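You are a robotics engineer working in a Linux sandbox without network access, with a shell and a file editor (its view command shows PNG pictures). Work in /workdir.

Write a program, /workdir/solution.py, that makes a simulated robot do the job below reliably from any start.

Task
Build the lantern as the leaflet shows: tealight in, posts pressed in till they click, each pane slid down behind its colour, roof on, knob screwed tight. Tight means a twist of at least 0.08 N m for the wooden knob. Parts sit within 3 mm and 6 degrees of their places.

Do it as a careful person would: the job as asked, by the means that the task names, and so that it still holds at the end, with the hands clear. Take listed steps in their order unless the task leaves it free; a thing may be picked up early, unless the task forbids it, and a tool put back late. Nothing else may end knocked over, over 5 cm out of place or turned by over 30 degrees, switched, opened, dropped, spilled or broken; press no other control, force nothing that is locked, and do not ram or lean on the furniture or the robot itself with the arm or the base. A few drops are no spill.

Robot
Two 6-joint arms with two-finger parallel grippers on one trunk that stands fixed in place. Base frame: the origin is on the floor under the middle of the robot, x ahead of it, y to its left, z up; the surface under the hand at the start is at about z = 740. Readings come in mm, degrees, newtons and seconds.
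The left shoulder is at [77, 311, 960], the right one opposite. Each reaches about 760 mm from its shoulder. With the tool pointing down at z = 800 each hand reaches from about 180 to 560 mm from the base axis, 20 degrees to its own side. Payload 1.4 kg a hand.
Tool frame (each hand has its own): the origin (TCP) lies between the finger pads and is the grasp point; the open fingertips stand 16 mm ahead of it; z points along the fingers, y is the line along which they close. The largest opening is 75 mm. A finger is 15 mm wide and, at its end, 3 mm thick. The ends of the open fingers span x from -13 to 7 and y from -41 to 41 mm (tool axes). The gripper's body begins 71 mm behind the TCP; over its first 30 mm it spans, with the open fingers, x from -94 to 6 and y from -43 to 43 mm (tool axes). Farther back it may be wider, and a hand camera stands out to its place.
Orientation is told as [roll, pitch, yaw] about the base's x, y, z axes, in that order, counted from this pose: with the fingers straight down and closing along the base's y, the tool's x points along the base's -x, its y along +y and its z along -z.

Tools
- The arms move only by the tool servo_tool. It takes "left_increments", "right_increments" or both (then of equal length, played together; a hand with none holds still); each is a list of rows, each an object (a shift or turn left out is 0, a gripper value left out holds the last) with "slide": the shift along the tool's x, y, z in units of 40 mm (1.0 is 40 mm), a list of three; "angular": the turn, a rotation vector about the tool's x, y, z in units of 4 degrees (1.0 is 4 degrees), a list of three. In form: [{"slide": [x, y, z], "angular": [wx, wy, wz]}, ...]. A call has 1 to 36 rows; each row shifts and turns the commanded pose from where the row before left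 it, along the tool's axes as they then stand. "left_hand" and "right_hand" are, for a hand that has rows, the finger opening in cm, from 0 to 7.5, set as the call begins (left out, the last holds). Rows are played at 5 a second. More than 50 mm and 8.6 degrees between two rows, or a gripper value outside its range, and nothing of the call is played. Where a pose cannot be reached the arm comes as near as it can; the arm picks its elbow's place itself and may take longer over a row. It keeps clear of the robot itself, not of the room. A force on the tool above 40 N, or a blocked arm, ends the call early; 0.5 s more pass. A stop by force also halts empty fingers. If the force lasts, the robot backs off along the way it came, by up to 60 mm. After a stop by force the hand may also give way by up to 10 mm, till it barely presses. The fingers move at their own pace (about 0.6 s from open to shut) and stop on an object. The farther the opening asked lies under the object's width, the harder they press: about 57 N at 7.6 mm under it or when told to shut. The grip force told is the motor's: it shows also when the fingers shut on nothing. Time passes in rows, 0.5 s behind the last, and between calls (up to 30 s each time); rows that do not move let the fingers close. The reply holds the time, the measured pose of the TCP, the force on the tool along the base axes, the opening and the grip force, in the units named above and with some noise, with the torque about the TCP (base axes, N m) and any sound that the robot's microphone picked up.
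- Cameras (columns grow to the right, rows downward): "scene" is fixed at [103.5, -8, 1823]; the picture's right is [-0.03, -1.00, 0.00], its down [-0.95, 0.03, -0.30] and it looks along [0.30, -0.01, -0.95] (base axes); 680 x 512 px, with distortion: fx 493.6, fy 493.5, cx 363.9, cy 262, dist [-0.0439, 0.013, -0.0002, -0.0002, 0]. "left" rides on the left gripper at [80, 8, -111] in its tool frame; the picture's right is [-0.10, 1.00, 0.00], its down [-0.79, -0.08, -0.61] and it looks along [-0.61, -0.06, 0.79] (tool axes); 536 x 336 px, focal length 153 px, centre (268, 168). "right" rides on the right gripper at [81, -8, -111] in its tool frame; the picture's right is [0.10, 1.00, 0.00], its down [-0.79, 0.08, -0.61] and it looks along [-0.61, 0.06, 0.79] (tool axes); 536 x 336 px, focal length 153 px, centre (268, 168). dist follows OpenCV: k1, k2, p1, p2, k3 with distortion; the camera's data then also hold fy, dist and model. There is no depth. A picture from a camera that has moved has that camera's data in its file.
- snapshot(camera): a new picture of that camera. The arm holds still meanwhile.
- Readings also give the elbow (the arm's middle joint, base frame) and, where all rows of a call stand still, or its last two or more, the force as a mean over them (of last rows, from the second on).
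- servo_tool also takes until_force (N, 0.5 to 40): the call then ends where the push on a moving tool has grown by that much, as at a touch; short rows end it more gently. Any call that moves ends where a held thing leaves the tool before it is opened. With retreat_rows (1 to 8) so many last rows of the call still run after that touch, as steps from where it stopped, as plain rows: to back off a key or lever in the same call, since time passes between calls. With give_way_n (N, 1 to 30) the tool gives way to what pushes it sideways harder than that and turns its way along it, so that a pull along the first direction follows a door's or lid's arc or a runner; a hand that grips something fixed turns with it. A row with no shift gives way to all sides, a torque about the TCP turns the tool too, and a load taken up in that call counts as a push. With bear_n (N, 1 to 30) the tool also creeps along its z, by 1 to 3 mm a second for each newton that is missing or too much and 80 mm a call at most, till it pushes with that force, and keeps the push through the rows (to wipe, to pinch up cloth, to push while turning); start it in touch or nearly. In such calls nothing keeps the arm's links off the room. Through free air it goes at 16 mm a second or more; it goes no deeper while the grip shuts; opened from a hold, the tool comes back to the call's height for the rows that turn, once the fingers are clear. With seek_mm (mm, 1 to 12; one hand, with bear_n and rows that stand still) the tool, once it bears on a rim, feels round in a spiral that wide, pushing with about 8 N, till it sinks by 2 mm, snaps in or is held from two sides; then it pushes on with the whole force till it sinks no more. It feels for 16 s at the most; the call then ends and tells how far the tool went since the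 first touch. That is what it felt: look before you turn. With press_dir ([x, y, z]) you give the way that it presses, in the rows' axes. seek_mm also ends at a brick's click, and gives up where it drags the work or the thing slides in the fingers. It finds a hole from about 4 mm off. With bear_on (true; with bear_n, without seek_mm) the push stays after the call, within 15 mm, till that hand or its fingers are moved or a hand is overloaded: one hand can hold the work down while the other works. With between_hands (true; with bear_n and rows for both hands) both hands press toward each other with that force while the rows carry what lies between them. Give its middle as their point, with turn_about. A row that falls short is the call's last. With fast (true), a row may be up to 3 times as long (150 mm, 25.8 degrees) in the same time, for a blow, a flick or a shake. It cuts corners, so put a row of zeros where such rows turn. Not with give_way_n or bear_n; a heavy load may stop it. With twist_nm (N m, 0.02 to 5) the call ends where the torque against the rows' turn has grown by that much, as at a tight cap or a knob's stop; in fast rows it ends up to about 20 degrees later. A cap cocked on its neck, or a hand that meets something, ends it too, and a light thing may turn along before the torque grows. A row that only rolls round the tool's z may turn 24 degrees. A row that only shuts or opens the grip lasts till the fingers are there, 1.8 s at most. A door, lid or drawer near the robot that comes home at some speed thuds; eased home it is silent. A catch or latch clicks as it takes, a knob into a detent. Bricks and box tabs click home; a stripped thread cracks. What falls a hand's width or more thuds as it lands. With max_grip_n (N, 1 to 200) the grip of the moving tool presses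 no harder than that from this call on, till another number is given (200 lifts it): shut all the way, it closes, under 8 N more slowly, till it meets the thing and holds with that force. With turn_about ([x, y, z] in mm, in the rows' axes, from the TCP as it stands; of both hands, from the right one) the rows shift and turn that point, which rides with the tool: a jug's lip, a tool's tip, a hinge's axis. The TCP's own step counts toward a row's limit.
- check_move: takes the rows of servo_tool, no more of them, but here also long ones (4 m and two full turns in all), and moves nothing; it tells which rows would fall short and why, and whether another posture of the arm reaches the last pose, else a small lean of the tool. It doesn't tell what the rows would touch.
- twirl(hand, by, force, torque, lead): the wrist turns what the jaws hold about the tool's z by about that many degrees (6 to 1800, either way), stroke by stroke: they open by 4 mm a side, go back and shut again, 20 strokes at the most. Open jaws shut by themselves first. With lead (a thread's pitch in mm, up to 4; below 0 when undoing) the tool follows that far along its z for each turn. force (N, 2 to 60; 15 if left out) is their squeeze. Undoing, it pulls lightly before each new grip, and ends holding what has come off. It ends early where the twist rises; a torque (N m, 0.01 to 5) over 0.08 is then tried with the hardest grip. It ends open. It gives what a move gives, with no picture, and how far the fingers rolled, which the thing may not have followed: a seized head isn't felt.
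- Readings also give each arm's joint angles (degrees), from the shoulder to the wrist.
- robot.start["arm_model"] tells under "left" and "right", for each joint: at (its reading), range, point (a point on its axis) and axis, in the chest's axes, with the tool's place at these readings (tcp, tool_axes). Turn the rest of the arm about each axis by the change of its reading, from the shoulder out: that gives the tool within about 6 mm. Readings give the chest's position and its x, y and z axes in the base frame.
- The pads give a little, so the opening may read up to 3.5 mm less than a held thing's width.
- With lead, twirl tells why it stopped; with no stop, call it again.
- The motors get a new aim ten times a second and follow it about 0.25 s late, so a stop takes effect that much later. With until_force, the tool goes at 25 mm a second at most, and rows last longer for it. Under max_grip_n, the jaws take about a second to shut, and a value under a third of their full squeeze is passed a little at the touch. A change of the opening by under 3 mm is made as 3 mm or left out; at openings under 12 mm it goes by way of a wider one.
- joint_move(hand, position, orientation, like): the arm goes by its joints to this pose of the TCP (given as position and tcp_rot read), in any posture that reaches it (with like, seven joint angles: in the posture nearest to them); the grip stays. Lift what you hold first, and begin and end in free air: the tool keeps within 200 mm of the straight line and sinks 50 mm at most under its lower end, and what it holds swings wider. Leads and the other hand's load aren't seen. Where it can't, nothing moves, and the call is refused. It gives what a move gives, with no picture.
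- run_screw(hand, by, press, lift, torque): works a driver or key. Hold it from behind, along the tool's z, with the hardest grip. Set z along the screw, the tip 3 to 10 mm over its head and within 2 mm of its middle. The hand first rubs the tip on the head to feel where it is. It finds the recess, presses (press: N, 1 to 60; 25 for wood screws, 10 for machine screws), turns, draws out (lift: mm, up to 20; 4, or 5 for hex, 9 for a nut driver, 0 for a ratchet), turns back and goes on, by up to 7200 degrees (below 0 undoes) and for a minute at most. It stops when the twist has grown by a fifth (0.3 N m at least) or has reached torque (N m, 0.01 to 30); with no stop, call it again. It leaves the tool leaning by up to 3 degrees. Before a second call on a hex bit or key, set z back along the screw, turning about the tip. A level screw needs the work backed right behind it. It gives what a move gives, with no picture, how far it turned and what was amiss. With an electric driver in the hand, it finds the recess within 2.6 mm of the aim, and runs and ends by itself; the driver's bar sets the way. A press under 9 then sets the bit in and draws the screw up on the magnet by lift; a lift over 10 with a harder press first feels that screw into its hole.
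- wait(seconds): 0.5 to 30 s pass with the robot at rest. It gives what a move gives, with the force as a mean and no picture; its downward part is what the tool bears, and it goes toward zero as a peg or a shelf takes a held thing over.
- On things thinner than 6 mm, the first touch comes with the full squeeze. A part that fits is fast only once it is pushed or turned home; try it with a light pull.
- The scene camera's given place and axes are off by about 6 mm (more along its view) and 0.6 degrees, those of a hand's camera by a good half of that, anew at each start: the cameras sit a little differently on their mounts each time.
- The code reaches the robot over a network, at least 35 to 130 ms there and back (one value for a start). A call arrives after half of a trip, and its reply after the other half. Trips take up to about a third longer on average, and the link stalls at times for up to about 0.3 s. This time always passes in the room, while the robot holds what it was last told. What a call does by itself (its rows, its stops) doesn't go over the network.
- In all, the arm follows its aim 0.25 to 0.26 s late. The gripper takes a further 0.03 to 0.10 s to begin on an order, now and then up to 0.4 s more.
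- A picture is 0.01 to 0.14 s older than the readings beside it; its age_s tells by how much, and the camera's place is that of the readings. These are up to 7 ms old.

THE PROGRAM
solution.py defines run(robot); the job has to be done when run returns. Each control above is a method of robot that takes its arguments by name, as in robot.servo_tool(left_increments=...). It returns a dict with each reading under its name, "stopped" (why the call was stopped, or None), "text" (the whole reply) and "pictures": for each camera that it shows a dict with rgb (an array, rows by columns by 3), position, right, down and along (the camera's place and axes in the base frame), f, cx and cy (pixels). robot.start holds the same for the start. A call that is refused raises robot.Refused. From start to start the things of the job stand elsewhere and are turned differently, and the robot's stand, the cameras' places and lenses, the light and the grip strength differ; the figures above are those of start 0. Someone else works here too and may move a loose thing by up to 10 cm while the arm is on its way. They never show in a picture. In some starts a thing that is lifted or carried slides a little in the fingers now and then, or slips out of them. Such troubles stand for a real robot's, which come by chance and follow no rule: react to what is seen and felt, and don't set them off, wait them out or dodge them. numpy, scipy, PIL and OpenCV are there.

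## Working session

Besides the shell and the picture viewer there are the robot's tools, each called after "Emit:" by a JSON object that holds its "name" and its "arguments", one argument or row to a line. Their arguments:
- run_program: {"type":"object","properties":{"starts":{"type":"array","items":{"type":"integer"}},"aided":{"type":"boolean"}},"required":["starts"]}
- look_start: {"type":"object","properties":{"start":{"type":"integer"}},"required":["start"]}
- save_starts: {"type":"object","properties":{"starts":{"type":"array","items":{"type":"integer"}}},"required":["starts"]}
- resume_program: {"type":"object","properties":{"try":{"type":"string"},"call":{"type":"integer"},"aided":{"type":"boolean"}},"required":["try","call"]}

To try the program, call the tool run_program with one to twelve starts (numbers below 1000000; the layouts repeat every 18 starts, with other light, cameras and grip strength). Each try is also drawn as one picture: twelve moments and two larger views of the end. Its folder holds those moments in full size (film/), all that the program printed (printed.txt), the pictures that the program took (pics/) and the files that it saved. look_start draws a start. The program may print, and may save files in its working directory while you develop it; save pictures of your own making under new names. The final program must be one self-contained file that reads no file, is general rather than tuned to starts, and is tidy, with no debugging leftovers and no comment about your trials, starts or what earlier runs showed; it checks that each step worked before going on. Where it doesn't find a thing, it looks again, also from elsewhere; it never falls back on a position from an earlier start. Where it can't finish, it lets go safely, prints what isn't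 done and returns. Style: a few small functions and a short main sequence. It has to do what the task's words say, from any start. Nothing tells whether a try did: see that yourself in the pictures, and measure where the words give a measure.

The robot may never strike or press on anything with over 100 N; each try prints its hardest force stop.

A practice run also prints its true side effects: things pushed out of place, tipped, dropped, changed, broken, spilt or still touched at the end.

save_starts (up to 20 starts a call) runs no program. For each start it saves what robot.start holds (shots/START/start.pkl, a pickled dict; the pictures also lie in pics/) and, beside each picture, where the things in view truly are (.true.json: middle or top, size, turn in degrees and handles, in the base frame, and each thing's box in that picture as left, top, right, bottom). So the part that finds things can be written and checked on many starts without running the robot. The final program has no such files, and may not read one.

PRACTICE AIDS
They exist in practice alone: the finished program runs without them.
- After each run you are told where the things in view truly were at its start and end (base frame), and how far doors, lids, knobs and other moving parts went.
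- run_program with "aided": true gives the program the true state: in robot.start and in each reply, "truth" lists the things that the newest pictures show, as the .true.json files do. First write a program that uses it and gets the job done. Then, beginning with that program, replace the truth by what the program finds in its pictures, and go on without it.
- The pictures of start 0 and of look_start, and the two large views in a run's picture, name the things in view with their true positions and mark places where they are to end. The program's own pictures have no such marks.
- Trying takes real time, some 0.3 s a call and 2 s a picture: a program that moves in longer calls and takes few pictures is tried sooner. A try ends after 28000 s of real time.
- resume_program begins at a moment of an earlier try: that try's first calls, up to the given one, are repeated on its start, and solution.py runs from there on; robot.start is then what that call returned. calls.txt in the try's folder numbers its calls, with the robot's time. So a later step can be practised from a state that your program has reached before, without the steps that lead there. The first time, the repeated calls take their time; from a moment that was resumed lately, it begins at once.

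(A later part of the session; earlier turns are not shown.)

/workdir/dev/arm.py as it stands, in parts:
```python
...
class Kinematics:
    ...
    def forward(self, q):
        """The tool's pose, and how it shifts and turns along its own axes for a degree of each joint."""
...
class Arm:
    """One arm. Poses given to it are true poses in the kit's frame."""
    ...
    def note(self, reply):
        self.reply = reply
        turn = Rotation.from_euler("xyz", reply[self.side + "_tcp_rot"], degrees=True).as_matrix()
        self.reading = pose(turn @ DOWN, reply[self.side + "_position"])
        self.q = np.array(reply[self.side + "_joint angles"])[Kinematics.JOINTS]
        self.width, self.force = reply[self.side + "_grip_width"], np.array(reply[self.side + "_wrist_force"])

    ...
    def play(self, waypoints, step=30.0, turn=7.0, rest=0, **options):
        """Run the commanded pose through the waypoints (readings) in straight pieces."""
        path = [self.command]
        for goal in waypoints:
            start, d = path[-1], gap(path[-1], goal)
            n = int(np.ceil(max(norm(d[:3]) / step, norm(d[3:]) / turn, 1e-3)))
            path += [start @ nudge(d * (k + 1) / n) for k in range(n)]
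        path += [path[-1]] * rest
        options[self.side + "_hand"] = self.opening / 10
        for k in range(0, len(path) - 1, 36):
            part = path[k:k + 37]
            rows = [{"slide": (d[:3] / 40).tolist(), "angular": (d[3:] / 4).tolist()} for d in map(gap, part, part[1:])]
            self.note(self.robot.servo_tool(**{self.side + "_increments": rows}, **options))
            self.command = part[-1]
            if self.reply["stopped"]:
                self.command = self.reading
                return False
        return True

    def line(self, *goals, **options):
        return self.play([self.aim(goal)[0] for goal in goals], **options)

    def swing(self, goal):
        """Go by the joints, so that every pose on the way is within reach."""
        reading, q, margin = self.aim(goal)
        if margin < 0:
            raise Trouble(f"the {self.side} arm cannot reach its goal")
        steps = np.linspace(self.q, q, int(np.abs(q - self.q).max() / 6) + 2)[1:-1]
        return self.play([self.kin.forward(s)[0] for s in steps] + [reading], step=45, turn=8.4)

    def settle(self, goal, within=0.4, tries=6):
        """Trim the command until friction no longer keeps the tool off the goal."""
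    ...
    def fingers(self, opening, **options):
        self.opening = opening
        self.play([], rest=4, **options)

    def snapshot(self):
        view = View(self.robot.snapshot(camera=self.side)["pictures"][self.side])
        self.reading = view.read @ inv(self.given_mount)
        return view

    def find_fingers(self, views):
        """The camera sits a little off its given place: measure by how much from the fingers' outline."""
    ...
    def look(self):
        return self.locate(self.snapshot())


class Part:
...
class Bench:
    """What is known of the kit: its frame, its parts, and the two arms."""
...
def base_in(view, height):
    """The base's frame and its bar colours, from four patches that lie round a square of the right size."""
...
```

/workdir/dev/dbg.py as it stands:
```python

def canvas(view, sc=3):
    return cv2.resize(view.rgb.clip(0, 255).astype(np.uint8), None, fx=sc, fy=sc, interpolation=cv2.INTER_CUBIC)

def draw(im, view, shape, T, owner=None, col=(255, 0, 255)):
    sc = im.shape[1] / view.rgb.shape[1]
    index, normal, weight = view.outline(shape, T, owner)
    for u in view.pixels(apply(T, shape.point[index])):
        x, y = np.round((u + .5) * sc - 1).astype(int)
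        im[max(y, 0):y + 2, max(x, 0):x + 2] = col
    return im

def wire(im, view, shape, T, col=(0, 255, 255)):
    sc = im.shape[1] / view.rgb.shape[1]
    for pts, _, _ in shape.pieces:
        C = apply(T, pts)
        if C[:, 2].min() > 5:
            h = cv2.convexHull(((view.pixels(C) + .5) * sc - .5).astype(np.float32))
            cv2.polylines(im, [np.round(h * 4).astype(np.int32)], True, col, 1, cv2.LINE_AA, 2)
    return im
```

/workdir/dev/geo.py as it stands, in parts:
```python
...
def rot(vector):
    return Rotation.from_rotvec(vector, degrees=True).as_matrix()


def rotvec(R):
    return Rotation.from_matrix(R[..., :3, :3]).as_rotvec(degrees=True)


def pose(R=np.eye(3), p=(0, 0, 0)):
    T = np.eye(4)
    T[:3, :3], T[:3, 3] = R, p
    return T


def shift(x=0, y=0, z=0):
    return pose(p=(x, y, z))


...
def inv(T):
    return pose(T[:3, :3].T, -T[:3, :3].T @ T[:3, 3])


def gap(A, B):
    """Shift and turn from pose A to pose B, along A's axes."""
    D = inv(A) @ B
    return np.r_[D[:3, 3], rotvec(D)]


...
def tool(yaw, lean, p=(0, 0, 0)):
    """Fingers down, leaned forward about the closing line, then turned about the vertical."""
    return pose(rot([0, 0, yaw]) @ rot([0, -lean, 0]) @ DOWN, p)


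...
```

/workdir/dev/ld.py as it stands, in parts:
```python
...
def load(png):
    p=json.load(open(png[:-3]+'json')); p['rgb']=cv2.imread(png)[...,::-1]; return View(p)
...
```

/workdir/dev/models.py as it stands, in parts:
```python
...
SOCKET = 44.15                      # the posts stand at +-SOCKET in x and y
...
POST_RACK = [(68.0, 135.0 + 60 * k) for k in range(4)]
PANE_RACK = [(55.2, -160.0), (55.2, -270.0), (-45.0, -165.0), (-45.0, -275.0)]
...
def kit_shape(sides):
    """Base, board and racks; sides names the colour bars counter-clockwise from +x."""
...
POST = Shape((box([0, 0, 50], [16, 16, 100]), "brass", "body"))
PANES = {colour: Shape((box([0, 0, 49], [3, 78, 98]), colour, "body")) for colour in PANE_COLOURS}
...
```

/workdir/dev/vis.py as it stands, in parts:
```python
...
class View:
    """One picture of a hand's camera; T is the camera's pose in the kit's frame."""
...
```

View /workdir/start0/pics/000_scene.png

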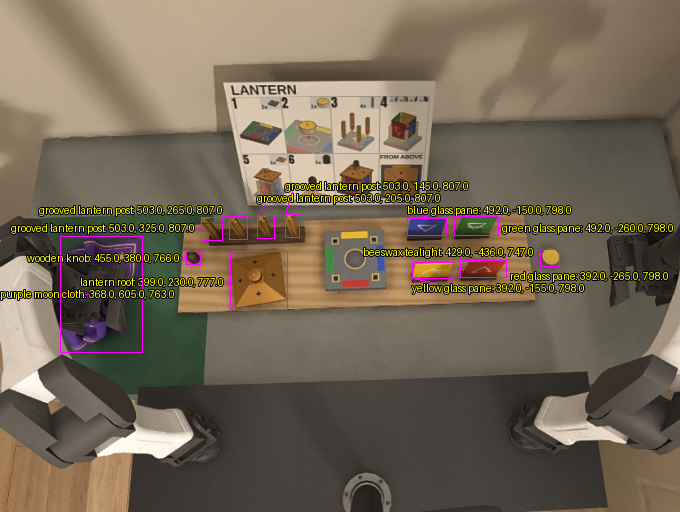

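```bash
cd /workdir; ls runs runs/006* runs/006*/pics runs/006*/film; cat runs/006*/printed.txt | tail -50; tail -20 runs/006*/calls.txt
```

```text
runs:
002_start1
003_start0
004_start1
004_start9
005_start2
006_start2

runs/006_start2:
calls.txt
film
film.png
log.pkl
pics
printed.txt
solution.py

runs/006_start2/film:
00_0s.png
01_5s.png
02_12s.png
03_18s.png
04_24s.png
05_29s.png
06_29s.png
07_34s.png
08_40s.png
09_46s.png
10_52s.png
11_54s.png

runs/006_start2/pics:
000_left.json
000_left.png
000_right.json
000_right.png
000_scene.json
000_scene.png
004_right.json
004_right.png
005_left.json
005_left.png
007_left.json
007_left.png
009_left.json
009_left.png
012_left.json
012_left.png
014_right.json
014_right.png
016_right.json
016_right.png
019_right.json
019_right.png
024_left.json
024_left.png
025_right.json
025_right.png
027_left.json
027_left.png
028_right.json
028_right.png
030_left.json
030_left.png
031_right.json
031_right.png
036_left.json
036_left.png
045_left.json
045_left.png
053_left.json
053_left.png
055_left.json
055_left.png
058_left.json
058_left.png
067_left.json
067_left.png
069_right.json
069_right.png
[[  1.    0.    0.  484.5]
 [ -0.    1.    0.    6.9]
 [  0.    0.    1.  769. ]
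 [  0.    0.    0.    1. ]] ['yellow', 'green', 'red', 'blue']
left 0.7961210880256344 [ 2.4 -2.8 -0.5 -0.3 -0.7 -0.4]
left 0.7283659263649261 [-0.  -3.6 -0.6 -0.4 -0.4 -0.1]
left 0.6852820261689767 [ 2.2 -2.3 -1.5  0.1 -0.3 -0.3]
right 0.7578753828844447 [ 7.4 -8.6  1.3  0.2  2.5  1.2]
right 0.7441084326220523 [11.8 -3.4  1.7 -0.7  2.8  1.8]
right 0.7559991922461616 [  7.8 -10.3   5.1   0.9   2.8   0.4]
0.7286338950869425
pre l t 38 at [ 42.8 134.8 105. ] off [-0.2 -0.2 -0. ] [0.2 0.1 0. ] lag [ 0.5 -1.5  1.7] F [ 2.1 -0.1  0.1] w 44.9  []
0.7213505326927699
pre l t 38 at [ 42.9 134.2 105.3] off [-0.1 -0.8  0.3] [ 0.   0.  -0.1] lag [ 0.4 -1.7  1.6] F [ 2.1 -0.1  0.1] w 44.9  []
at l t 39 at [ 66.2 134.9  81.5] off [ 0.2 -0.1  1.5] [0.1 0.4 0.2] lag [ 0.2 -0.1  1.6] F [ 1.7 -1.1  0. ] w 44.9  []
at l t 40 at [ 65.7 134.1  80.3] off [-0.3 -0.9  0.3] [ 0.1  0.1 -0.1] lag [-0.1 -1.   1.4] F [ 3.3 -0.8  0.5] w 44.9  []
at l t 40 at [ 65.8 134.9  79.9] off [-0.2 -0.1 -0.1] [ 0.1  0.1 -0. ] lag [-0.2 -0.9  1.2] F [ 0.6 -0.9  0.5] w 44.9  []
at l t 41 at [ 64.9 135.8  78.4] off [-1.1  0.8 -1.6] [-0.   0.2  0. ] lag [-1.2 -0.  -0.4] F [ 1.7 -0.9  0.1] w 44.9  []
at l t 42 at [ 65.4 134.9  78.9] off [-0.6 -0.1 -1.1] [-0.1 -0.1 -0.1] lag [-1.5 -0.4 -1. ] F [ 4.2 -1.3  0.6] w 44.9  []
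at l t 43 at [ 65.5 134.9  79. ] off [-0.5 -0.1 -1. ] [-0.1 -0.1 -0.1] lag [-1.8 -0.5 -1.7] F [ 1.6 -0.8 -1.5] w 44.9  []
0.7393234279983569
at l t 43 at [ 65.4 134.5  78.3] off [-0.6 -0.5 -1.7] [-0.2 -0.  -0.1] lag [-1.9 -0.4 -1.9] F [ 1.6 -0.8 -1.5] w 44.9  []
shut l t 44 at [ 66.9 134.8  80.2] off [ 0.9 -0.2  0.2] [-0.1 -0.  -0.1] lag [-0.5 -0.2 -0. ] F [-1.   1.3 -0.8] w 15.3  []
t: 44.4
left_position: [554.2, 143.0, 849.7]
left_tcp_rot: [0.2, -44.7, -0.4]
left_wrist_force: [-1.0, 1.3, -0.8]
left_mean force: [-0.95, -0.02, -0.19]
left_wrist_torque: [-0.01, -0.11, 0.04]
left_grip_width: 15.3
left_grip_force: 57.1
left_joint angles: [21.0, 34.2, 0.0, 99.3, 3.8, 104.6, 15.0]
left_elbow: [217.1, 240.0, 1178.1]
right_position: [457.9, -122.7, 973.8]
right_tcp_rot: [-2.4, -32.4, 62.5]
right_wrist_force: [1.9, 0.1, -0.2]
right_mean force: [1.58, 0.51, -0.73]
right_wrist_torque: [0.02, 0.0, 0.05]
right_grip_width: 75.0
right_grip_force: 0.0
right_joint angles: [20.1, 19.1, 0.0, 86.0, 48.3, 70.8, -37.1]
right_elbow: [160.0, -262.7, 1209.0]
left joints allow a turn about the tool's z of: [130.0, -100.0]
chest position: [-0.1, 0.0, 960.0]
chest axes: [[1.0, 0.0, 0.0], [0.0, 1.0, 0.0], [0.0, 0.0, 1.0]]
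0.7160720520101278
shut l t 44 at [ 66.7 134.4  80.2] off [ 0.7 -0.6  0.2] [-0.1 -0.  -0.1] lag [-0.7 -0.3 -0.3] F [-1.   1.3 -0.8] w 15.3  []
up l t 46 at [ 65.1 136.4 107.1]  lag [-0.9  1.4 -2.9] F [-0.7  0.3 -4.2] w 15.3  []
over l t 52 at [-46.4  44.  111.5] off [-0.9  0.4 -1.6] [ 0.2  0.2 -0. ] lag [-3.2  0.3 -2.4] F [ 2.9 -2.3  1.1] w 15.3  []
over l t 52 at [-45.7  43.9 110.7] off [-0.3  0.3 -2.5] [ 0.3  0.3 -0.1] lag [-3.   0.4 -2.5] F [ 2.9 -2.3  1.1] w 15.3  []
41 39.5 s servo_tool
42 40.3 s servo_tool
43 41.0 s servo_tool
44 41.8 s servo_tool
45 42.6 s servo_tool
46 42.6 s snapshot
47 44.4 s servo_tool
48 44.5 s snapshot
49 45.9 s servo_tool
50 46.0 s snapshot
51 47.8 s servo_tool
52 48.5 s servo_tool
53 49.3 s servo_tool
54 50.0 s servo_tool
55 50.8 s servo_tool
56 51.6 s servo_tool
57 52.3 s servo_tool
58 52.4 s snapshot
59 54.2 s servo_tool
60 54.3 s snapshot
```

```bash
cd /workdir; cat tmp/mont.py; python tmp/mont.py tmp/a.png 2 2 0,0,536,336 runs/006_start2/pics/053_left.png runs/006_start2/pics/058_left.png runs/006_start2/pics/067_left.png runs/006_start2/pics/069_right.png; ls -la tmp/a.png
```

```text
import sys
from PIL import Image, ImageDraw
# usage: mont.py out scale cols crop(x0,y0,x1,y1|-) files...
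out,sc,cols,crop=sys.argv[1],float(sys.argv[2]),int(sys.argv[3]),sys.argv[4]
ims=[]
for f in sys.argv[5:]:
    im=Image.open(f).convert('RGB')
    if crop!='-': im=im.crop(tuple(map(int,crop.split(','))))
    im=im.resize((int(im.width*sc),int(im.height*sc)),Image.BICUBIC)
    ImageDraw.Draw(im).text((3,3),f.split('/')[-1],fill=(255,255,0))
    ims.append(im)
w=max(i.width for i in ims);h=max(i.height for i in ims)
W=Image.new('RGB',(w*cols,h*((len(ims)+cols-1)//cols)))
for j,im in enumerate(ims): W.paste(im,((j%cols)*w,(j//cols)*h))
W.save(out)
-rw-r--r-- 1 agent agent 2924927 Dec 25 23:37 tmp/a.png
```

View /workdir/tmp/a.png

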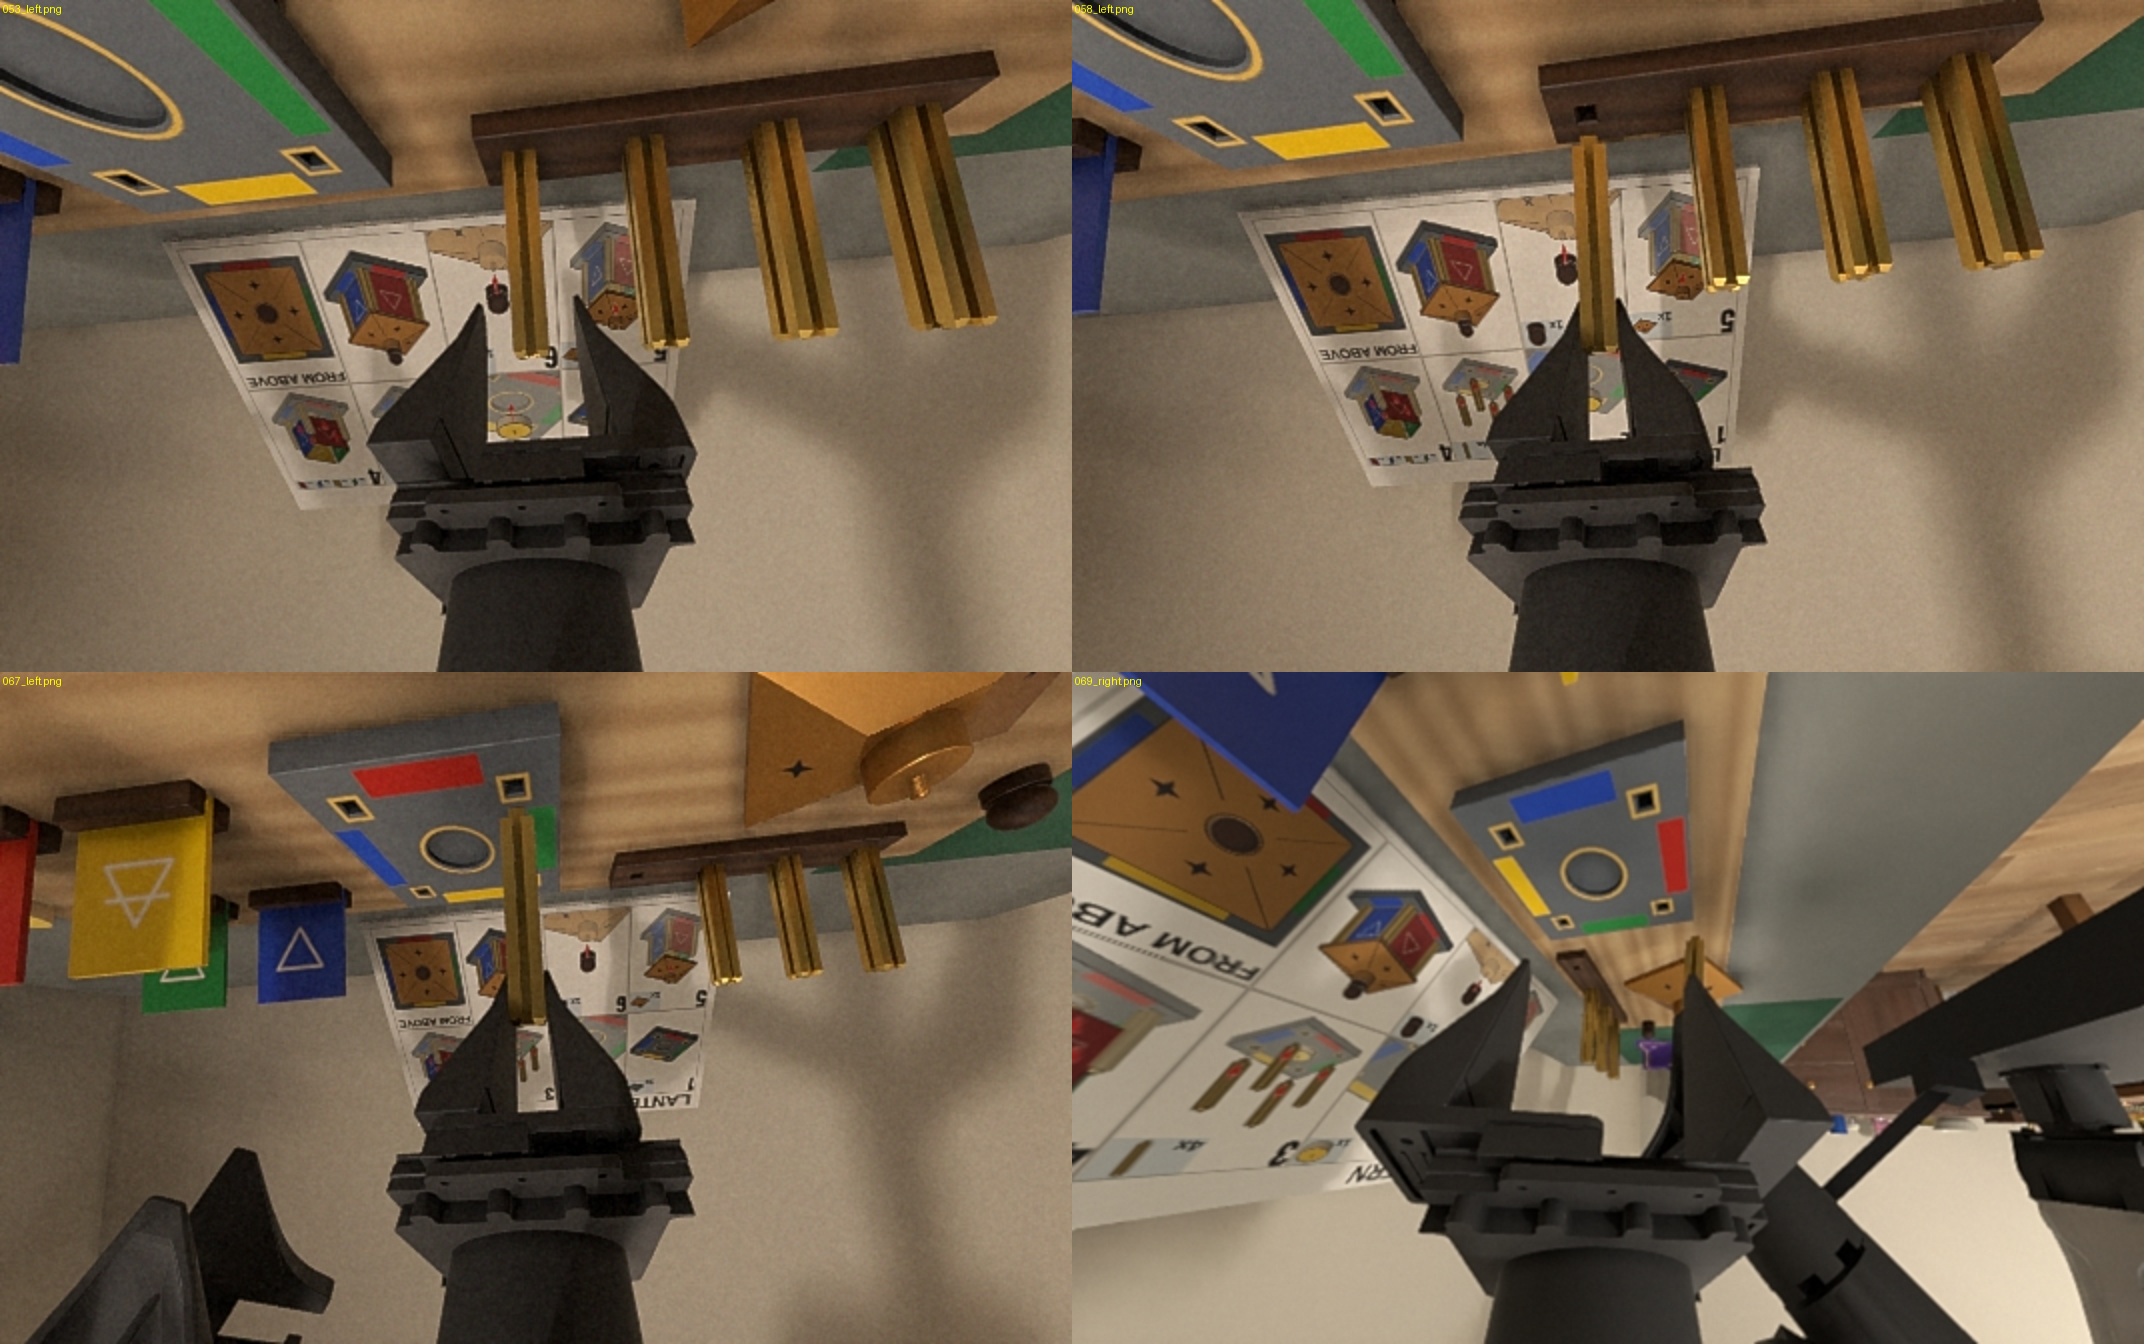

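```bash
cd /workdir/dev; python - <<'E'
s=open('arm.py').read()
s=s.replace('''            self.note(self.robot.servo_tool(**{self.side + "_increments": rows}, **options))
''','''            reply = self.robot.servo_tool(**{self.side + "_increments": rows}, **options)
            for arm in (self.bench.left, self.bench.right):
                arm.note(reply)
''')
open('arm.py','w').write(s)
E
cat > dev.py <<'E'

import pickle, time, io
np.set_printoptions(precision=1, suppress=True, linewidth=200)
LOG = []
def keep(name, view, **kw):
    LOG.append(dict(name=name, rgb=view.rgb.clip(0, 255).astype(np.uint8), T=view.T, read=view.read, **kw))
def dump():
    pickle.dump(LOG, open("log.pkl", "wb"))
def sounds(reply):
    return [l for l in reply["text"].split("\n") if not l.startswith(("left_", "right_", "chest", "t:", "left joints", "right joints"))]
def show(a, tag="", goal=None):
    T = a.T
    print(tag, a.side[0], "t %.1f" % a.reply["t"], "at", T[:3, 3], "" if goal is None else "off %s %s" % (T[:3, 3] - goal[:3, 3], rotvec(T @ inv(goal))),
          "lag", a.reading[:3, 3] - a.command[:3, 3], "F", a.force, "w", a.width, a.reply["stopped"] or "", sounds(a.reply) or "")
class Counted:
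    def __init__(self, robot, n=0):
        self.robot, self.n, self.start, self.Refused = robot, n, robot.start, robot.Refused
    def __getattr__(self, name):
        f = getattr(self.robot, name)
        def call(**kw):
            self.n += 1
            return f(**kw)
        return call
def checkpoint(b, name):
    robot = b.left.robot
    class P(pickle.Pickler):
        def persistent_id(self, o):
            if o is robot: return "robot"
            if isinstance(o, type) and globals().get(o.__name__) is o and o.__name__ not in ("Rotation", "ConvexHull"): return o.__name__
    P(open(f"cp_{name}.pkl", "wb")).dump((robot.n, b))
    print("CHECKPOINT", name, "call", robot.n)
def restore(robot, path):
    robot = Counted(robot)
    class U(pickle.Unpickler):
        def persistent_load(self, k): return robot if k == "robot" else globals()[k]
    robot.n, b = U(open(path, "rb")).load()
    return b
E
cat > mk.sh <<'E'
#!/bin/bash
cd /workdir/dev; cat geo.py vis.py models.py arm.py dbg.py dev.py "$@" > ../solution.py; python -c "import ast;ast.parse(open('/workdir/solution.py').read())" && wc -l ../solution.py
E
chmod +x mk.sh
cat > ecom.py <<'E'

def begin(robot):
    robot = Counted(robot)
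    b = Bench(robot); L, R = b.left, b.right
    for a in (L, R):
        a.swing(tool(-30 * a.sign, 25, (400, 70 if a is L else -200, 950)))
    for a in (R, L):
        v = a.snapshot(); print(a.find_fingers([v, View(robot.start['pictures'][a.side])]), gap(a.given_mount, a.mount))
    b.frame, sides = base_in(v, 769)
    b.kit = kit_shape(sides)
    b.parts = [Part("post", POST, shift(x, y, -8)) for x, y in POST_RACK] + [Part("pane", PANES[c], shift(x + 1.8, y, -20)) for c, (x, y) in zip(("blue", "green", "yellow", "red"), PANE_RACK)]
    for a in (L, R):
        for y, l, p in ((-25, 10, (-100, 150, 220)), (-50, 35, (-40, 120, 170)), (-10, 35, (-60, 140, 170))):
            a.swing(tool(y * a.sign, l, np.multiply(p, [1, a.sign, 1])))
            v = a.look()
    R.swing(tool(30, 30, (-80, -230, 200)))
    return b

def pick_post(b, k, lean=50):
    L = b.left; part = b.parts[k]; x, y = POST_RACK[k]
    L.opening = 40
    g = tool(0, lean, (x - 2, y, 80))
    L.swing(shift(-30, 0, 60) @ g); L.line(g @ shift(z=-35)); L.settle(g @ shift(z=-35)); L.look()
    L.line(g); L.settle(g, 0.6, 3); show(L, "at", g)
    L.fingers(0); show(L, "shut", g); L.look()
    L.grip = inv(L.T) @ part.T; L.held = part
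    L.line(shift(z=25) @ g, step=8); L.line(shift(-30, 0, 60) @ g)
E
cat > e4.py <<'E'

def run(robot):
    b = begin(robot); L, R = b.left, b.right
    # how the arm comes to rest
    g = tool(0, 50, (-20, 60, 150))
    L.swing(g); show(L, "swing", g)
    for i in range(8):
        L.play([], rest=1); show(L, "rest", g)
    for d in ((0, .5, 0), (0, -.5, 0), (.5, 0, 0), (-.5, 0, 0)):
        for i in range(8):
            L.play([shift(*d) @ L.command]); show(L, "step %s" % (d,), g)
    for i in range(6):
        L.play([shift(z=-4) @ L.command]); show(L, "down", g)
    for i in range(4):
        L.play([], rest=5); show(L, "rest5", g)
    pick_post(b, 0)
    g = shift(SOCKET, -SOCKET, 14) @ inv(L.grip)
    L.line(shift(z=25) @ g); L.look(); L.line(g); L.settle(g); v = L.look(); L.settle(g); show(L, "over", g); keep("over", v, P=L.T @ L.grip)
    checkpoint(b, "over")
    for i in range(22):
        if not L.play([shift(z=-1.5) @ L.command]): break
        show(L, "down", g)
        if i % 3 == 2:
            v = L.look(); keep("down", v, P=L.T @ L.grip)
    show(L, "end", g)
    v = L.look(); keep("end", v, P=L.T @ L.grip)
    L.play([L.reading]); L.fingers(40); L.line(L.T @ shift(z=-40)); keep("free", L.look())
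    dump()
E
./mk.sh ecom.py e4.py
```

```text
673 ../solution.py
```

Emit:
{"name": "run_program", "arguments": {
  "starts": [2],
  "aided": true
}}

```text
start 2: the program ran to its end; ended at 111 s after 135 calls; force stops 0; side effects: none; picture: runs/007_start2/film.png
truly, at the start (base frame, mm): beeswax tealight middle [510.0, -380.0, 756.0], turned -113.0 degrees; red glass pane middle [442.0, -265.0, 798.0], turned -90.0 degrees; blue glass pane middle [542.0, -150.0, 798.0], turned -90.0 degrees; yellow glass pane middle [442.0, -155.0, 798.0], turned -90.0 degrees; green glass pane middle [542.0, -260.0, 798.0], turned -90.0 degrees; lantern roof middle [434.0, 234.0, 777.0], turned -61.0 degrees; grooved lantern post middle [553.0, 325.0, 807.0], turned -90.0 degrees; grooved lantern post middle [553.0, 265.0, 807.0], turned -90.0 degrees; grooved lantern post middle [553.0, 205.0, 807.0], turned -90.0 degrees; grooved lantern post middle [553.0, 145.0, 807.0], turned -90.0 degrees; wooden knob middle [505.0, 380.0, 766.0], turned -90.0 degrees; purple moon cloth middle [418.0, 605.0, 763.0], its own corners [[350.0, 643.0, 740.0], [337.0, 532.0, 741.0], [557.0, 514.0, 740.0], [476.0, 714.0, 740.0]], 38% lying open; slate lantern base middle [485.0, 10.0, 759.0], turned -90.0 degrees; lantern board middle [485.0, 10.0, 752.0], turned -90.0 degrees
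truly, at the end (base frame, mm): beeswax tealight middle [510.0, -380.0, 756.0], turned -113.0 degrees; red glass pane middle [442.0, -265.0, 798.0], turned -90.0 degrees; blue glass pane middle [542.0, -150.0, 798.0], turned -90.0 degrees; yellow glass pane middle [442.0, -155.0, 798.0], turned -90.0 degrees; green glass pane middle [542.0, -260.0, 798.0], turned -90.0 degrees; lantern roof middle [434.0, 234.0, 777.0], turned -61.0 degrees; grooved lantern post middle [553.0, 325.0, 807.0], turned -90.0 degrees; grooved lantern post middle [553.0, 265.0, 807.0], turned -90.0 degrees; grooved lantern post middle [553.0, 205.0, 807.0], turned -90.0 degrees; grooved lantern post middle [529.0, -34.0, 814.0], turned -90.0 degrees; wooden knob middle [505.0, 380.0, 766.0], turned -90.0 degrees; slate lantern base middle [485.0, 10.0, 759.0], turned -90.0 degrees; lantern board middle [485.0, 10.0, 752.0], turned -90.0 degrees; lantern leaflet middle [724.0, 57.0, 873.0], turned -92.0 degrees
-2.7] [-0.2 -0.1 -0.2] lag [-1.6  0.8 -1.1] F [ 3.6 -3.1  0.1] w 15.3  
down l t 92.8 at [ 42.3 -44.2  96.3] off [ 0.4 -0.2 -4.2] [-0.2  0.  -0.1] lag [-1.1  1.3 -1.1] F [-3.3  3.3  0.9] w 15.3  
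down l t 93.6 at [ 42.9 -44.4  95.2] off [ 0.9 -0.3 -5.3] [-0.2 -0.1 -0.1] lag [-0.6  1.1 -0.7] F [-2.1  2.   0.4] w 15.3  
down l t 94.4 at [ 41.5 -44.6  93.3] off [-0.4 -0.6 -7.1] [-0.2  0.  -0.1] lag [-1.9  0.9 -1.1] F [ 1.7 -1.1 -0.3] w 15.3  
down l t 95.2 at [ 41.3 -44.5  91.8] off [-0.6 -0.5 -8.6] [-0.2 -0.1 -0.2] lag [-2.1  0.9 -1.1] F [ 0.8 -1.3  1. ] w 15.3  
down l t 96.0 at [ 41.1 -44.4  91. ] off [-0.8 -0.4 -9.4] [-0.3 -0.1 -0.3] lag [-2.3  1.  -0.4] F [ 0.2 -0.5  1.4] w 15.3  
down l t 96.8 at [ 41.5 -43.6  88.8] off [ -0.4   0.4 -11.6] [-0.2  0.1 -0.2] lag [-2.3  1.1 -1. ] F [-4.1  3.8  0.4] w 15.3  
down l t 97.6 at [ 42.4 -43.3  88. ] off [  0.5   0.7 -12.4] [-0.3 -0.  -0.1] lag [-1.4  1.4 -0.3] F [-0.4 -0.6  1.8] w 15.3  
down l t 98.4 at [ 41.8 -42.9  86.9] off [ -0.2   1.1 -13.5] [-0.3 -0.  -0.1] lag [-2.1  1.7  0.1] F [-0.5 -0.6  1.4] w 15.3  
down l t 99.2 at [ 41.7 -44.   86.3] off [ -0.3  -0.  -14.1] [-0.2 -0.1 -0.1] lag [-2.1  1.1  1. ] F [-4.6  5.1  3.3] w 15.3  
down l t 100.0 at [ 42.  -43.4  85.8] off [  0.    0.6 -14.6] [ 0.  -0.2 -0.2] lag [-1.8  1.7  2. ] F [-8.4  6.   5.4] w 15.3  
down l t 100.8 at [ 42.2 -43.2  85.7] off [  0.2   0.8 -14.7] [ 0.1 -0.3 -0.2] lag [-1.6  1.9  3.4] F [-5.4  4.1  6.7] w 15.3  
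down l t 101.6 at [ 42.7 -44.2  85.8] off [  0.7  -0.2 -14.6] [ 0.4 -0.4 -0.2] lag [-1.   1.6  4.3] F [-9.6  5.9  7.4] w 15.3  
down l t 102.4 at [ 42.8 -44.3  85.8] off [  0.8  -0.3 -14.6] [ 0.4 -0.6 -0.2] lag [-0.9  1.5  5.8] F [-1.8 -0.1  9.1] w 15.3  
down l t 103.2 at [ 43.3 -44.3  85.2] off [  1.3  -0.3 -15.2] [ 0.5 -0.8 -0.2] lag [-0.4  1.5  6.7] F [-5.7  1.7 10.5] w 15.3  
down l t 104.1 at [ 44.  -44.8  85.5] off [  2.   -0.8 -14.9] [ 0.5 -1.2 -0.1] lag [0.3 1.3 7.8] F [-3.6  2.  12.5] w 15.3  
down l t 104.8 at [ 44.8 -44.7  85.3] off [  2.9  -0.7 -15.1] [ 0.5 -1.5 -0.1] lag [1.1 1.4 9. ] F [-6.4  1.3 11.9] w 15.3  
down l t 105.6 at [ 46.3 -45.1  84.7] off [  4.4  -1.1 -15.7] [ 0.4 -1.9  0. ] lag [2.6 1.1 9.8] F [-5.3  2.2 13.2] w 15.3  
down l t 106.5 at [ 47.5 -45.   84.5] off [  5.6  -1.  -15.9] [ 0.5 -2.4  0.2] lag [ 3.7  1.1 10.7] F [-4.6 -0.6 15.8] w 15.3  ['heard: snap']
end l t 106.5 at [ 47.5 -45.   84.5] off [  5.6  -1.  -15.9] [ 0.5 -2.4  0.2] lag [ 3.7  1.1 10.7] F [-4.6 -0.6 15.8] w 15.3  ['heard: snap']
```

```bash
cd /workdir; cat runs/007_start2/printed.txt | head -75; tail -3 runs/007_start2/calls.txt
```

```text
True [-0.4  3.3  3.3  0.   0.   0. ]
True [ 3.6  1.1 -5.2  0.   0.   0. ]
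swing l t 21.4 at [-24.1  58.1 149. ] off [-4.1 -1.9 -1. ] [ 0.2  0.6 -0.4] lag [-4.1 -1.9 -1. ] F [-3.9  3.7  0.8] w 75.0  
rest l t 22.1 at [-23.2  57.7 149.8] off [-3.2 -2.3 -0.2] [ 0.2  0.5 -0.4] lag [-3.2 -2.3 -0.2] F [-3.5  2.8 -0.1] w 75.0  
rest l t 22.9 at [-23.2  57.7 149.8] off [-3.2 -2.3 -0.2] [ 0.2  0.5 -0.4] lag [-3.2 -2.3 -0.2] F [-3.5  2.5  0.5] w 75.0  
rest l t 23.6 at [-23.1  57.7 149.8] off [-3.1 -2.3 -0.2] [ 0.2  0.5 -0.4] lag [-3.1 -2.3 -0.2] F [-2.7  1.6  0.1] w 75.0  
rest l t 24.4 at [-23.1  57.6 149.8] off [-3.1 -2.4 -0.2] [ 0.2  0.5 -0.4] lag [-3.1 -2.4 -0.2] F [-2.8  3.  -0.2] w 75.0  
rest l t 25.2 at [-23.1  57.6 149.9] off [-3.1 -2.4 -0.1] [ 0.1  0.5 -0.3] lag [-3.1 -2.4 -0.1] F [-2.3  1.5 -0.3] w 75.0  
rest l t 25.9 at [-23.   57.6 149.9] off [-3.  -2.4 -0.1] [ 0.1  0.5 -0.3] lag [-3.  -2.4 -0.1] F [-3.1  2.7 -0.1] w 75.0  
rest l t 26.7 at [-23.   57.6 149.9] off [-3.  -2.4 -0.1] [ 0.1  0.5 -0.3] lag [-3.  -2.4 -0.1] F [-2.5  1.5  1. ] w 75.0  
rest l t 27.5 at [-23.   57.6 149.9] off [-3.  -2.4 -0.1] [ 0.1  0.5 -0.3] lag [-3.  -2.4 -0.1] F [-2.8  2.3  0.9] w 75.0  
step (0, 0.5, 0) l t 28.2 at [-22.   58.8 149.7] off [-2.  -1.2 -0.3] [ 0.1  0.4 -0.1] lag [-2.  -1.7 -0.3] F [ 0.  -1.7  1.6] w 75.0  
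step (0, 0.5, 0) l t 29.0 at [-21.   60.6 149.8] off [-1.   0.6 -0.2] [0.1 0.4 0.1] lag [-1.  -0.4 -0.2] F [ 0.9 -1.2  0.7] w 75.0  
step (0, 0.5, 0) l t 29.8 at [-21.9  60.4 149.1] off [-1.9  0.4 -0.9] [0.2 0.5 0. ] lag [-2.  -1.1 -0.9] F [ 2.  -1.4  0.9] w 75.0  
step (0, 0.5, 0) l t 30.5 at [-21.7  60.8 149.1] off [-1.7  0.8 -0.9] [0.2 0.5 0. ] lag [-1.8 -1.2 -0.9] F [ 2.3 -2.7  0.6] w 75.0  
step (0, 0.5, 0) l t 31.3 at [-21.  62. 149.] off [-1.  2. -1.] [0.2 0.5 0.1] lag [-1.1 -0.5 -1. ] F [ 2.2 -2.6  1.3] w 75.0  
step (0, 0.5, 0) l t 32.0 at [-21.   62.  149.1] off [-1.   2.  -0.9] [0.2 0.4 0.1] lag [-1.1 -1.  -0.9] F [ 2.2 -2.7  0.9] w 75.0  
step (0, 0.5, 0) l t 32.8 at [-21.   62.1 149.1] off [-1.   2.1 -0.9] [0.2 0.4 0.1] lag [-1.1 -1.4 -0.9] F [ 2.9 -1.2  0.5] w 75.0  
step (0, 0.5, 0) l t 33.6 at [-20.2  63.5 149.7] off [-0.2  3.5 -0.3] [0.3 0.4 0.2] lag [-0.3 -0.5 -0.3] F [ 3.1 -3.2 -2. ] w 75.0  
step (0, -0.5, 0) l t 34.3 at [-20.4  63.3 149.4] off [-0.4  3.3 -0.6] [0.3 0.4 0.2] lag [-0.5 -0.2 -0.6] F [ 1.7 -2.5  0.2] w 75.0  
step (0, -0.5, 0) l t 35.1 at [-20.7  62.8 149.2] off [-0.7  2.8 -0.8] [0.3 0.4 0.1] lag [-0.8 -0.2 -0.8] F [ 3.2 -1.9 -0.3] w 75.0  
step (0, -0.5, 0) l t 35.9 at [-20.9  62.5 149.2] off [-0.9  2.5 -0.8] [0.3 0.4 0.1] lag [-1.  -0.  -0.8] F [ 2.2 -2.3  1. ] w 75.0  
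step (0, -0.5, 0) l t 36.6 at [-21.   62.5 149.2] off [-1.   2.5 -0.8] [0.3 0.4 0.1] lag [-1.1  0.5 -0.8] F [ 2.2 -2.   0.6] w 75.0  
step (0, -0.5, 0) l t 37.4 at [-21.3  62.3 149.1] off [-1.3  2.3 -0.9] [0.3 0.4 0. ] lag [-1.4  0.8 -0.9] F [ 2.6 -1.8  0.6] w 75.0  
step (0, -0.5, 0) l t 38.1 at [-21.5  61.9 149.1] off [-1.5  1.9 -0.9] [0.3 0.4 0. ] lag [-1.6  0.9 -0.9] F [ 2.  -0.2 -0.3] w 75.0  
step (0, -0.5, 0) l t 38.9 at [-21.5  61.  149.3] off [-1.5  1.  -0.7] [ 0.3  0.4 -0.1] lag [-1.6  0.5 -0.7] F [-1.5  2.  -1. ] w 75.0  
step (0, -0.5, 0) l t 39.7 at [-21.8  60.6 149.2] off [-1.8  0.6 -0.8] [ 0.3  0.4 -0.1] lag [-1.9  0.6 -0.8] F [-0.9  0.1  0. ] w 75.0  
step (0.5, 0, 0) l t 40.4 at [-21.2  60.8 149.5] off [-1.2  0.8 -0.5] [ 0.2  0.3 -0.1] lag [-1.7  0.8 -0.5] F [-3.3  3.2 -1.3] w 75.0  
step (0.5, 0, 0) l t 41.2 at [-20.7  60.5 149.2] off [-0.7  0.5 -0.8] [ 0.2  0.4 -0.1] lag [-1.8  0.5 -0.8] F [-2.2  3.3 -0.7] w 75.0  
step (0.5, 0, 0) l t 42.0 at [-20.6  60.7 148.9] off [-0.6  0.7 -1.1] [0.3 0.4 0. ] lag [-2.2  0.7 -1.1] F [-3.   3.   0.2] w 75.0  
step (0.5, 0, 0) l t 42.7 at [-20.4  60.9 148.9] off [-0.4  0.9 -1.1] [0.3 0.4 0. ] lag [-2.5  0.9 -1.1] F [-2.8  2.   0.6] w 75.0  
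step (0.5, 0, 0) l t 43.5 at [-18.4  61.  149.7] off [ 1.6  1.  -0.3] [0.2 0.3 0.1] lag [-1.   1.  -0.3] F [-3.   3.3 -0.6] w 75.0  
step (0.5, 0, 0) l t 44.2 at [-18.3  61.  149.8] off [ 1.7  1.  -0.2] [0.1 0.3 0.2] lag [-1.4  1.  -0.2] F [-2.8  3.2 -0.1] w 75.0  
step (0.5, 0, 0) l t 45.0 at [-17.5  60.1 149.7] off [ 2.5  0.1 -0.3] [0.1 0.2 0.2] lag [-1.   0.1 -0.3] F [-4.1  1.8  0.6] w 75.0  
step (0.5, 0, 0) l t 45.8 at [-16.4  60.4 150.1] off [3.6 0.4 0.1] [0.1 0.1 0.2] lag [-0.4  0.4  0.1] F [-3.8  2.8 -0.5] w 75.0  
step (-0.5, 0, 0) l t 46.5 at [-16.4  60.3 150.2] off [3.6 0.3 0.2] [0.1 0.1 0.2] lag [0.1 0.3 0.2] F [-2.5  3.  -0.3] w 75.0  
step (-0.5, 0, 0) l t 47.3 at [-16.5  60.  149.6] off [ 3.5 -0.  -0.4] [0.1 0.2 0.2] lag [ 0.4 -0.  -0.4] F [-2.5  2.   0. ] w 75.0  
step (-0.5, 0, 0) l t 48.1 at [-17.9  60.1 148.5] off [ 2.1  0.1 -1.5] [0.2 0.3 0. ] lag [-0.5  0.1 -1.5] F [ 1.6 -1.9  0.7] w 75.0  
step (-0.5, 0, 0) l t 48.8 at [-17.9  60.1 148.4] off [ 2.1  0.1 -1.6] [0.2 0.3 0. ] lag [ 0.   0.1 -1.6] F [ 1.6 -2.6  1.1] w 75.0  
step (-0.5, 0, 0) l t 49.6 at [-18.9  58.9 148.8] off [ 1.1 -1.1 -1.2] [ 0.2  0.3 -0.1] lag [-0.4 -1.1 -1.2] F [ 1.1 -0.6  0.3] w 75.0  
step (-0.5, 0, 0) l t 50.4 at [-18.7  59.1 149.3] off [ 1.3 -0.9 -0.7] [ 0.2  0.3 -0.1] lag [ 0.3 -0.9 -0.7] F [ 1.1  0.3 -2.9] w 75.0  
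step (-0.5, 0, 0) l t 51.2 at [-19.3  59.7 149.4] off [ 0.7 -0.3 -0.6] [ 0.2  0.3 -0.1] lag [ 0.2 -0.3 -0.6] F [ 4.1 -2.2 -0.4] w 75.0  
step (-0.5, 0, 0) l t 51.9 at [-19.9  59.1 149.6] off [ 0.1 -0.9 -0.4] [ 0.2  0.3 -0.2] lag [ 0.1 -0.9 -0.4] F [ 3.3 -1.9  0. ] w 75.0  
down l t 52.7 at [-21.   59.  146.4] off [-1.  -1.  -3.6] [ 0.2  0.3 -0.3] lag [-1.1 -1.   0.4] F [-0.2  0.1  2. ] w 75.0  
down l t 53.5 at [-20.6  59.8 144. ] off [-0.6 -0.2 -6. ] [ 0.2  0.3 -0.2] lag [-0.7 -0.2  2. ] F [0.3 0.3 2.5] w 75.0  
down l t 54.2 at [-21.6  60.  140.1] off [-1.6 -0.  -9.9] [ 0.2  0.3 -0.2] lag [-1.7 -0.   2.1] F [-0.3 -0.2  2. ] w 75.0  
down l t 55.0 at [-21.4  60.2 135.3] off [ -1.4   0.2 -14.7] [ 0.2  0.3 -0.2] lag [-1.5  0.2  1.3] F [0.4 0.1 2.2] w 75.0  
down l t 55.8 at [-21.2  60.3 130.8] off [ -1.2   0.3 -19.2] [ 0.2  0.3 -0.1] lag [-1.3  0.3  0.7] F [-1.3  2.4  1.5] w 75.0  
down l t 56.5 at [-20.7  60.1 126.3] off [ -0.7   0.1 -23.7] [ 0.2  0.3 -0. ] lag [-0.8  0.1  0.2] F [-1.  -0.2  2.3] w 75.0  
rest5 l t 58.1 at [-20.8  60.1 126.3] off [ -0.8   0.1 -23.7] [ 0.2  0.3 -0. ] lag [-0.9  0.1  0.2] F [-0.7 -0.3  1.4] w 75.0  
rest5 l t 59.7 at [-20.9  60.1 126.2] off [ -0.9   0.1 -23.8] [ 0.2  0.3 -0. ] lag [-1.   0.1  0.1] F [-0.8 -0.6  1.4] w 75.0  
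rest5 l t 61.2 at [-20.9  60.2 126.1] off [ -0.9   0.2 -23.9] [ 0.2  0.3 -0. ] lag [-1.   0.2  0. ] F [0.  0.5 1.7] w 75.0  
rest5 l t 62.8 at [-21.   60.2 126. ] off [ -1.    0.2 -24. ] [ 0.2  0.3 -0. ] lag [-1.1  0.2 -0.1] F [-0.2 -0.2  1.5] w 75.0  
at l t 72.9 at [ 65.6 135.2  78.4] off [-0.4  0.2 -1.6] [ 0.1 -0.  -0.1] lag [-0.2 -0.5 -1.6] F [ 2.4 -0.6  0.1] w 40.0  
shut l t 74.4 at [ 66.1 135.4  79.2] off [ 0.1  0.4 -0.8] [ 0.1 -0.  -0.1] lag [ 0.3 -0.3 -0.8] F [ 2.5 -1.  -0.9] w 15.3  
over l t 88.8 at [ 41.7 -44.7 100. ] off [-0.2 -0.7 -0.5] [-0.2 -0.1 -0.2] lag [-1.3  0.4 -4.2] F [ 0.8 -0.8 -1.8] w 15.3  
CHECKPOINT over call 101
down l t 89.6 at [ 42.1 -44.5 100.2] off [ 0.2 -0.5 -0.3] [-0.2 -0.1 -0.1] lag [-0.9  0.6 -2.5] F [ 3.  -3.9 -2.4] w 15.3  
down l t 90.4 at [ 41.6 -44.4  99.3] off [-0.3 -0.4 -1.2] [-0.2 -0.  -0.2] lag [-1.4  0.7 -1.9] F [ 2.1 -2.   0.6] w 15.3  
down l t 91.1 at [ 42.2 -43.8  98.5] off [ 0.2  0.2 -2. ] [-0.2 -0.1 -0.1] lag [-0.9  1.3 -1.2] F [ 1.2 -0.8  0.7] w 15.3  
down l t 92.0 at [ 41.8 -44.7  97.7] off [-0.1 -0.7 -2.7] [-0.2 -0.1 -0.2] lag [-1.6  0.8 -1.1] F [ 3.6 -3.1  0.1] w 15.3  
down l t 92.8 at [ 42.3 -44.2  96.3] off [ 0.4 -0.2 -4.2] [-0.2  0.  -0.1] lag [-1.1  1.3 -1.1] F [-3.3  3.3  0.9] w 15.3  
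down l t 93.6 at [ 42.9 -44.4  95.2] off [ 0.9 -0.3 -5.3] [-0.2 -0.1 -0.1] lag [-0.6  1.1 -0.7] F [-2.1  2.   0.4] w 15.3  
down l t 94.4 at [ 41.5 -44.6  93.3] off [-0.4 -0.6 -7.1] [-0.2  0.  -0.1] lag [-1.9  0.9 -1.1] F [ 1.7 -1.1 -0.3] w 15.3  
down l t 95.2 at [ 41.3 -44.5  91.8] off [-0.6 -0.5 -8.6] [-0.2 -0.1 -0.2] lag [-2.1  0.9 -1.1] F [ 0.8 -1.3  1. ] w 15.3  
down l t 96.0 at [ 41.1 -44.4  91. ] off [-0.8 -0.4 -9.4] [-0.3 -0.1 -0.3] lag [-2.3  1.  -0.4] F [ 0.2 -0.5  1.4] w 15.3  
down l t 96.8 at [ 41.5 -43.6  88.8] off [ -0.4   0.4 -11.6] [-0.2  0.1 -0.2] lag [-2.3  1.1 -1. ] F [-4.1  3.8  0.4] w 15.3  
down l t 97.6 at [ 42.4 -43.3  88. ] off [  0.5   0.7 -12.4] [-0.3 -0.  -0.1] lag [-1.4  1.4 -0.3] F [-0.4 -0.6  1.8] w 15.3  
down l t 98.4 at [ 41.8 -42.9  86.9] off [ -0.2   1.1 -13.5] [-0.3 -0.  -0.1] lag [-2.1  1.7  0.1] F [-0.5 -0.6  1.4] w 15.3  
down l t 99.2 at [ 41.7 -44.   86.3] off [ -0.3  -0.  -14.1] [-0.2 -0.1 -0.1] lag [-2.1  1.1  1. ] F [-4.6  5.1  3.3] w 15.3  
down l t 100.0 at [ 42.  -43.4  85.8] off [  0.    0.6 -14.6] [ 0.  -0.2 -0.2] lag [-1.8  1.7  2. ] F [-8.4  6.   5.4] w 15.3  
down l t 100.8 at [ 42.2 -43.2  85.7] off [  0.2   0.8 -14.7] [ 0.1 -0.3 -0.2] lag [-1.6  1.9  3.4] F [-5.4  4.1  6.7] w 15.3  
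down l t 101.6 at [ 42.7 -44.2  85.8] off [  0.7  -0.2 -14.6] [ 0.4 -0.4 -0.2] lag [-1.   1.6  4.3] F [-9.6  5.9  7.4] w 15.3  
down l t 102.4 at [ 42.8 -44.3  85.8] off [  0.8  -0.3 -14.6] [ 0.4 -0.6 -0.2] lag [-0.9  1.5  5.8] F [-1.8 -0.1  9.1] w 15.3  
down l t 103.2 at [ 43.3 -44.3  85.2] off [  1.3  -0.3 -15.2] [ 0.5 -0.8 -0.2] lag [-0.4  1.5  6.7] F [-5.7  1.7 10.5] w 15.3  
133 109.7 s servo_tool
134 110.7 s servo_tool
135 110.8 s snapshot
```

```bash
cd /workdir/dev; cat >> dev.py <<'E'
TRACE = []
_play = Arm.play
def _traced(self, *a, **k):
    ok = _play(self, *a, **k)
    r = self.reply
    TRACE.append(dict(side=self.side, command=self.command, reading=self.reading, q=self.q, ok=ok, t=r["t"], F=r[self.side + "_wrist_force"], M=r[self.side + "_wrist_torque"], J=self.kin.forward(self.q)[1]))
    return ok
Arm.play = _traced
def dump():
    pickle.dump(LOG, open("log.pkl", "wb")); pickle.dump(TRACE, open("trace.pkl", "wb"))
E
cat > e5.py <<'E'

def run(robot):
    b = restore(robot, "/workdir/runs/007_start2/cp_over.pkl"); L, R = b.left, b.right
    for k, (sx, sy) in enumerate(((1, -1), (1, 1), (-1, -1), (-1, 1))):
        if k:
            pick_post(b, k)
            g = shift(sx * SOCKET, sy * SOCKET, 14) @ inv(L.grip)
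            L.line(shift(z=25) @ g) if sx > 0 else L.line(shift(-60, 0, 100) @ g, shift(z=25) @ g)
            L.look(); L.line(g); L.look(); L.settle(g, 0.7, 3); show(L, "over", g)
        g = shift(sx * SOCKET, sy * SOCKET, -1) @ inv(L.grip)
        L.line(g, step=3); show(L, "in", g)
        for i in range(8):
            L.play([shift(z=-2.5) @ L.command], step=1.3); show(L, "down", g)
            if "snap" in L.reply["text"]: break
        if k == 1:
            c = L.command
            for d in ((8, 0, 0), (-8, 0, 0), (0, 8, 0), (0, -8, 0), (0, 0, 15), (0, 0, 20), (8, 0, 10), (-8, 0, 10), (0, 8, 10), (0, -8, 10)):
                L.play([shift(*d) @ c], step=3); show(L, "pull %s" % (d,), g)
            for d in np.vstack([np.eye(3), -np.eye(3)]):
                L.play([shift(z=10) @ c @ pose(rot(2 * d))], step=3); show(L, "twist %s" % (d,), g)
        L.line(g); L.fingers(36); L.line(g @ shift(z=-40)); L.held.T = shift(sx * SOCKET, sy * SOCKET, -1); L.held = None
        L.line(shift(z=30) @ g @ shift(z=-40))
        keep("free", L.look())
    L.swing(tool(-20, 30, (-80, 200, 200)))
    checkpoint(b, "posts")
    dump()
E
./mk.sh ecom.py e5.py
```

```text
681 ../solution.py
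```

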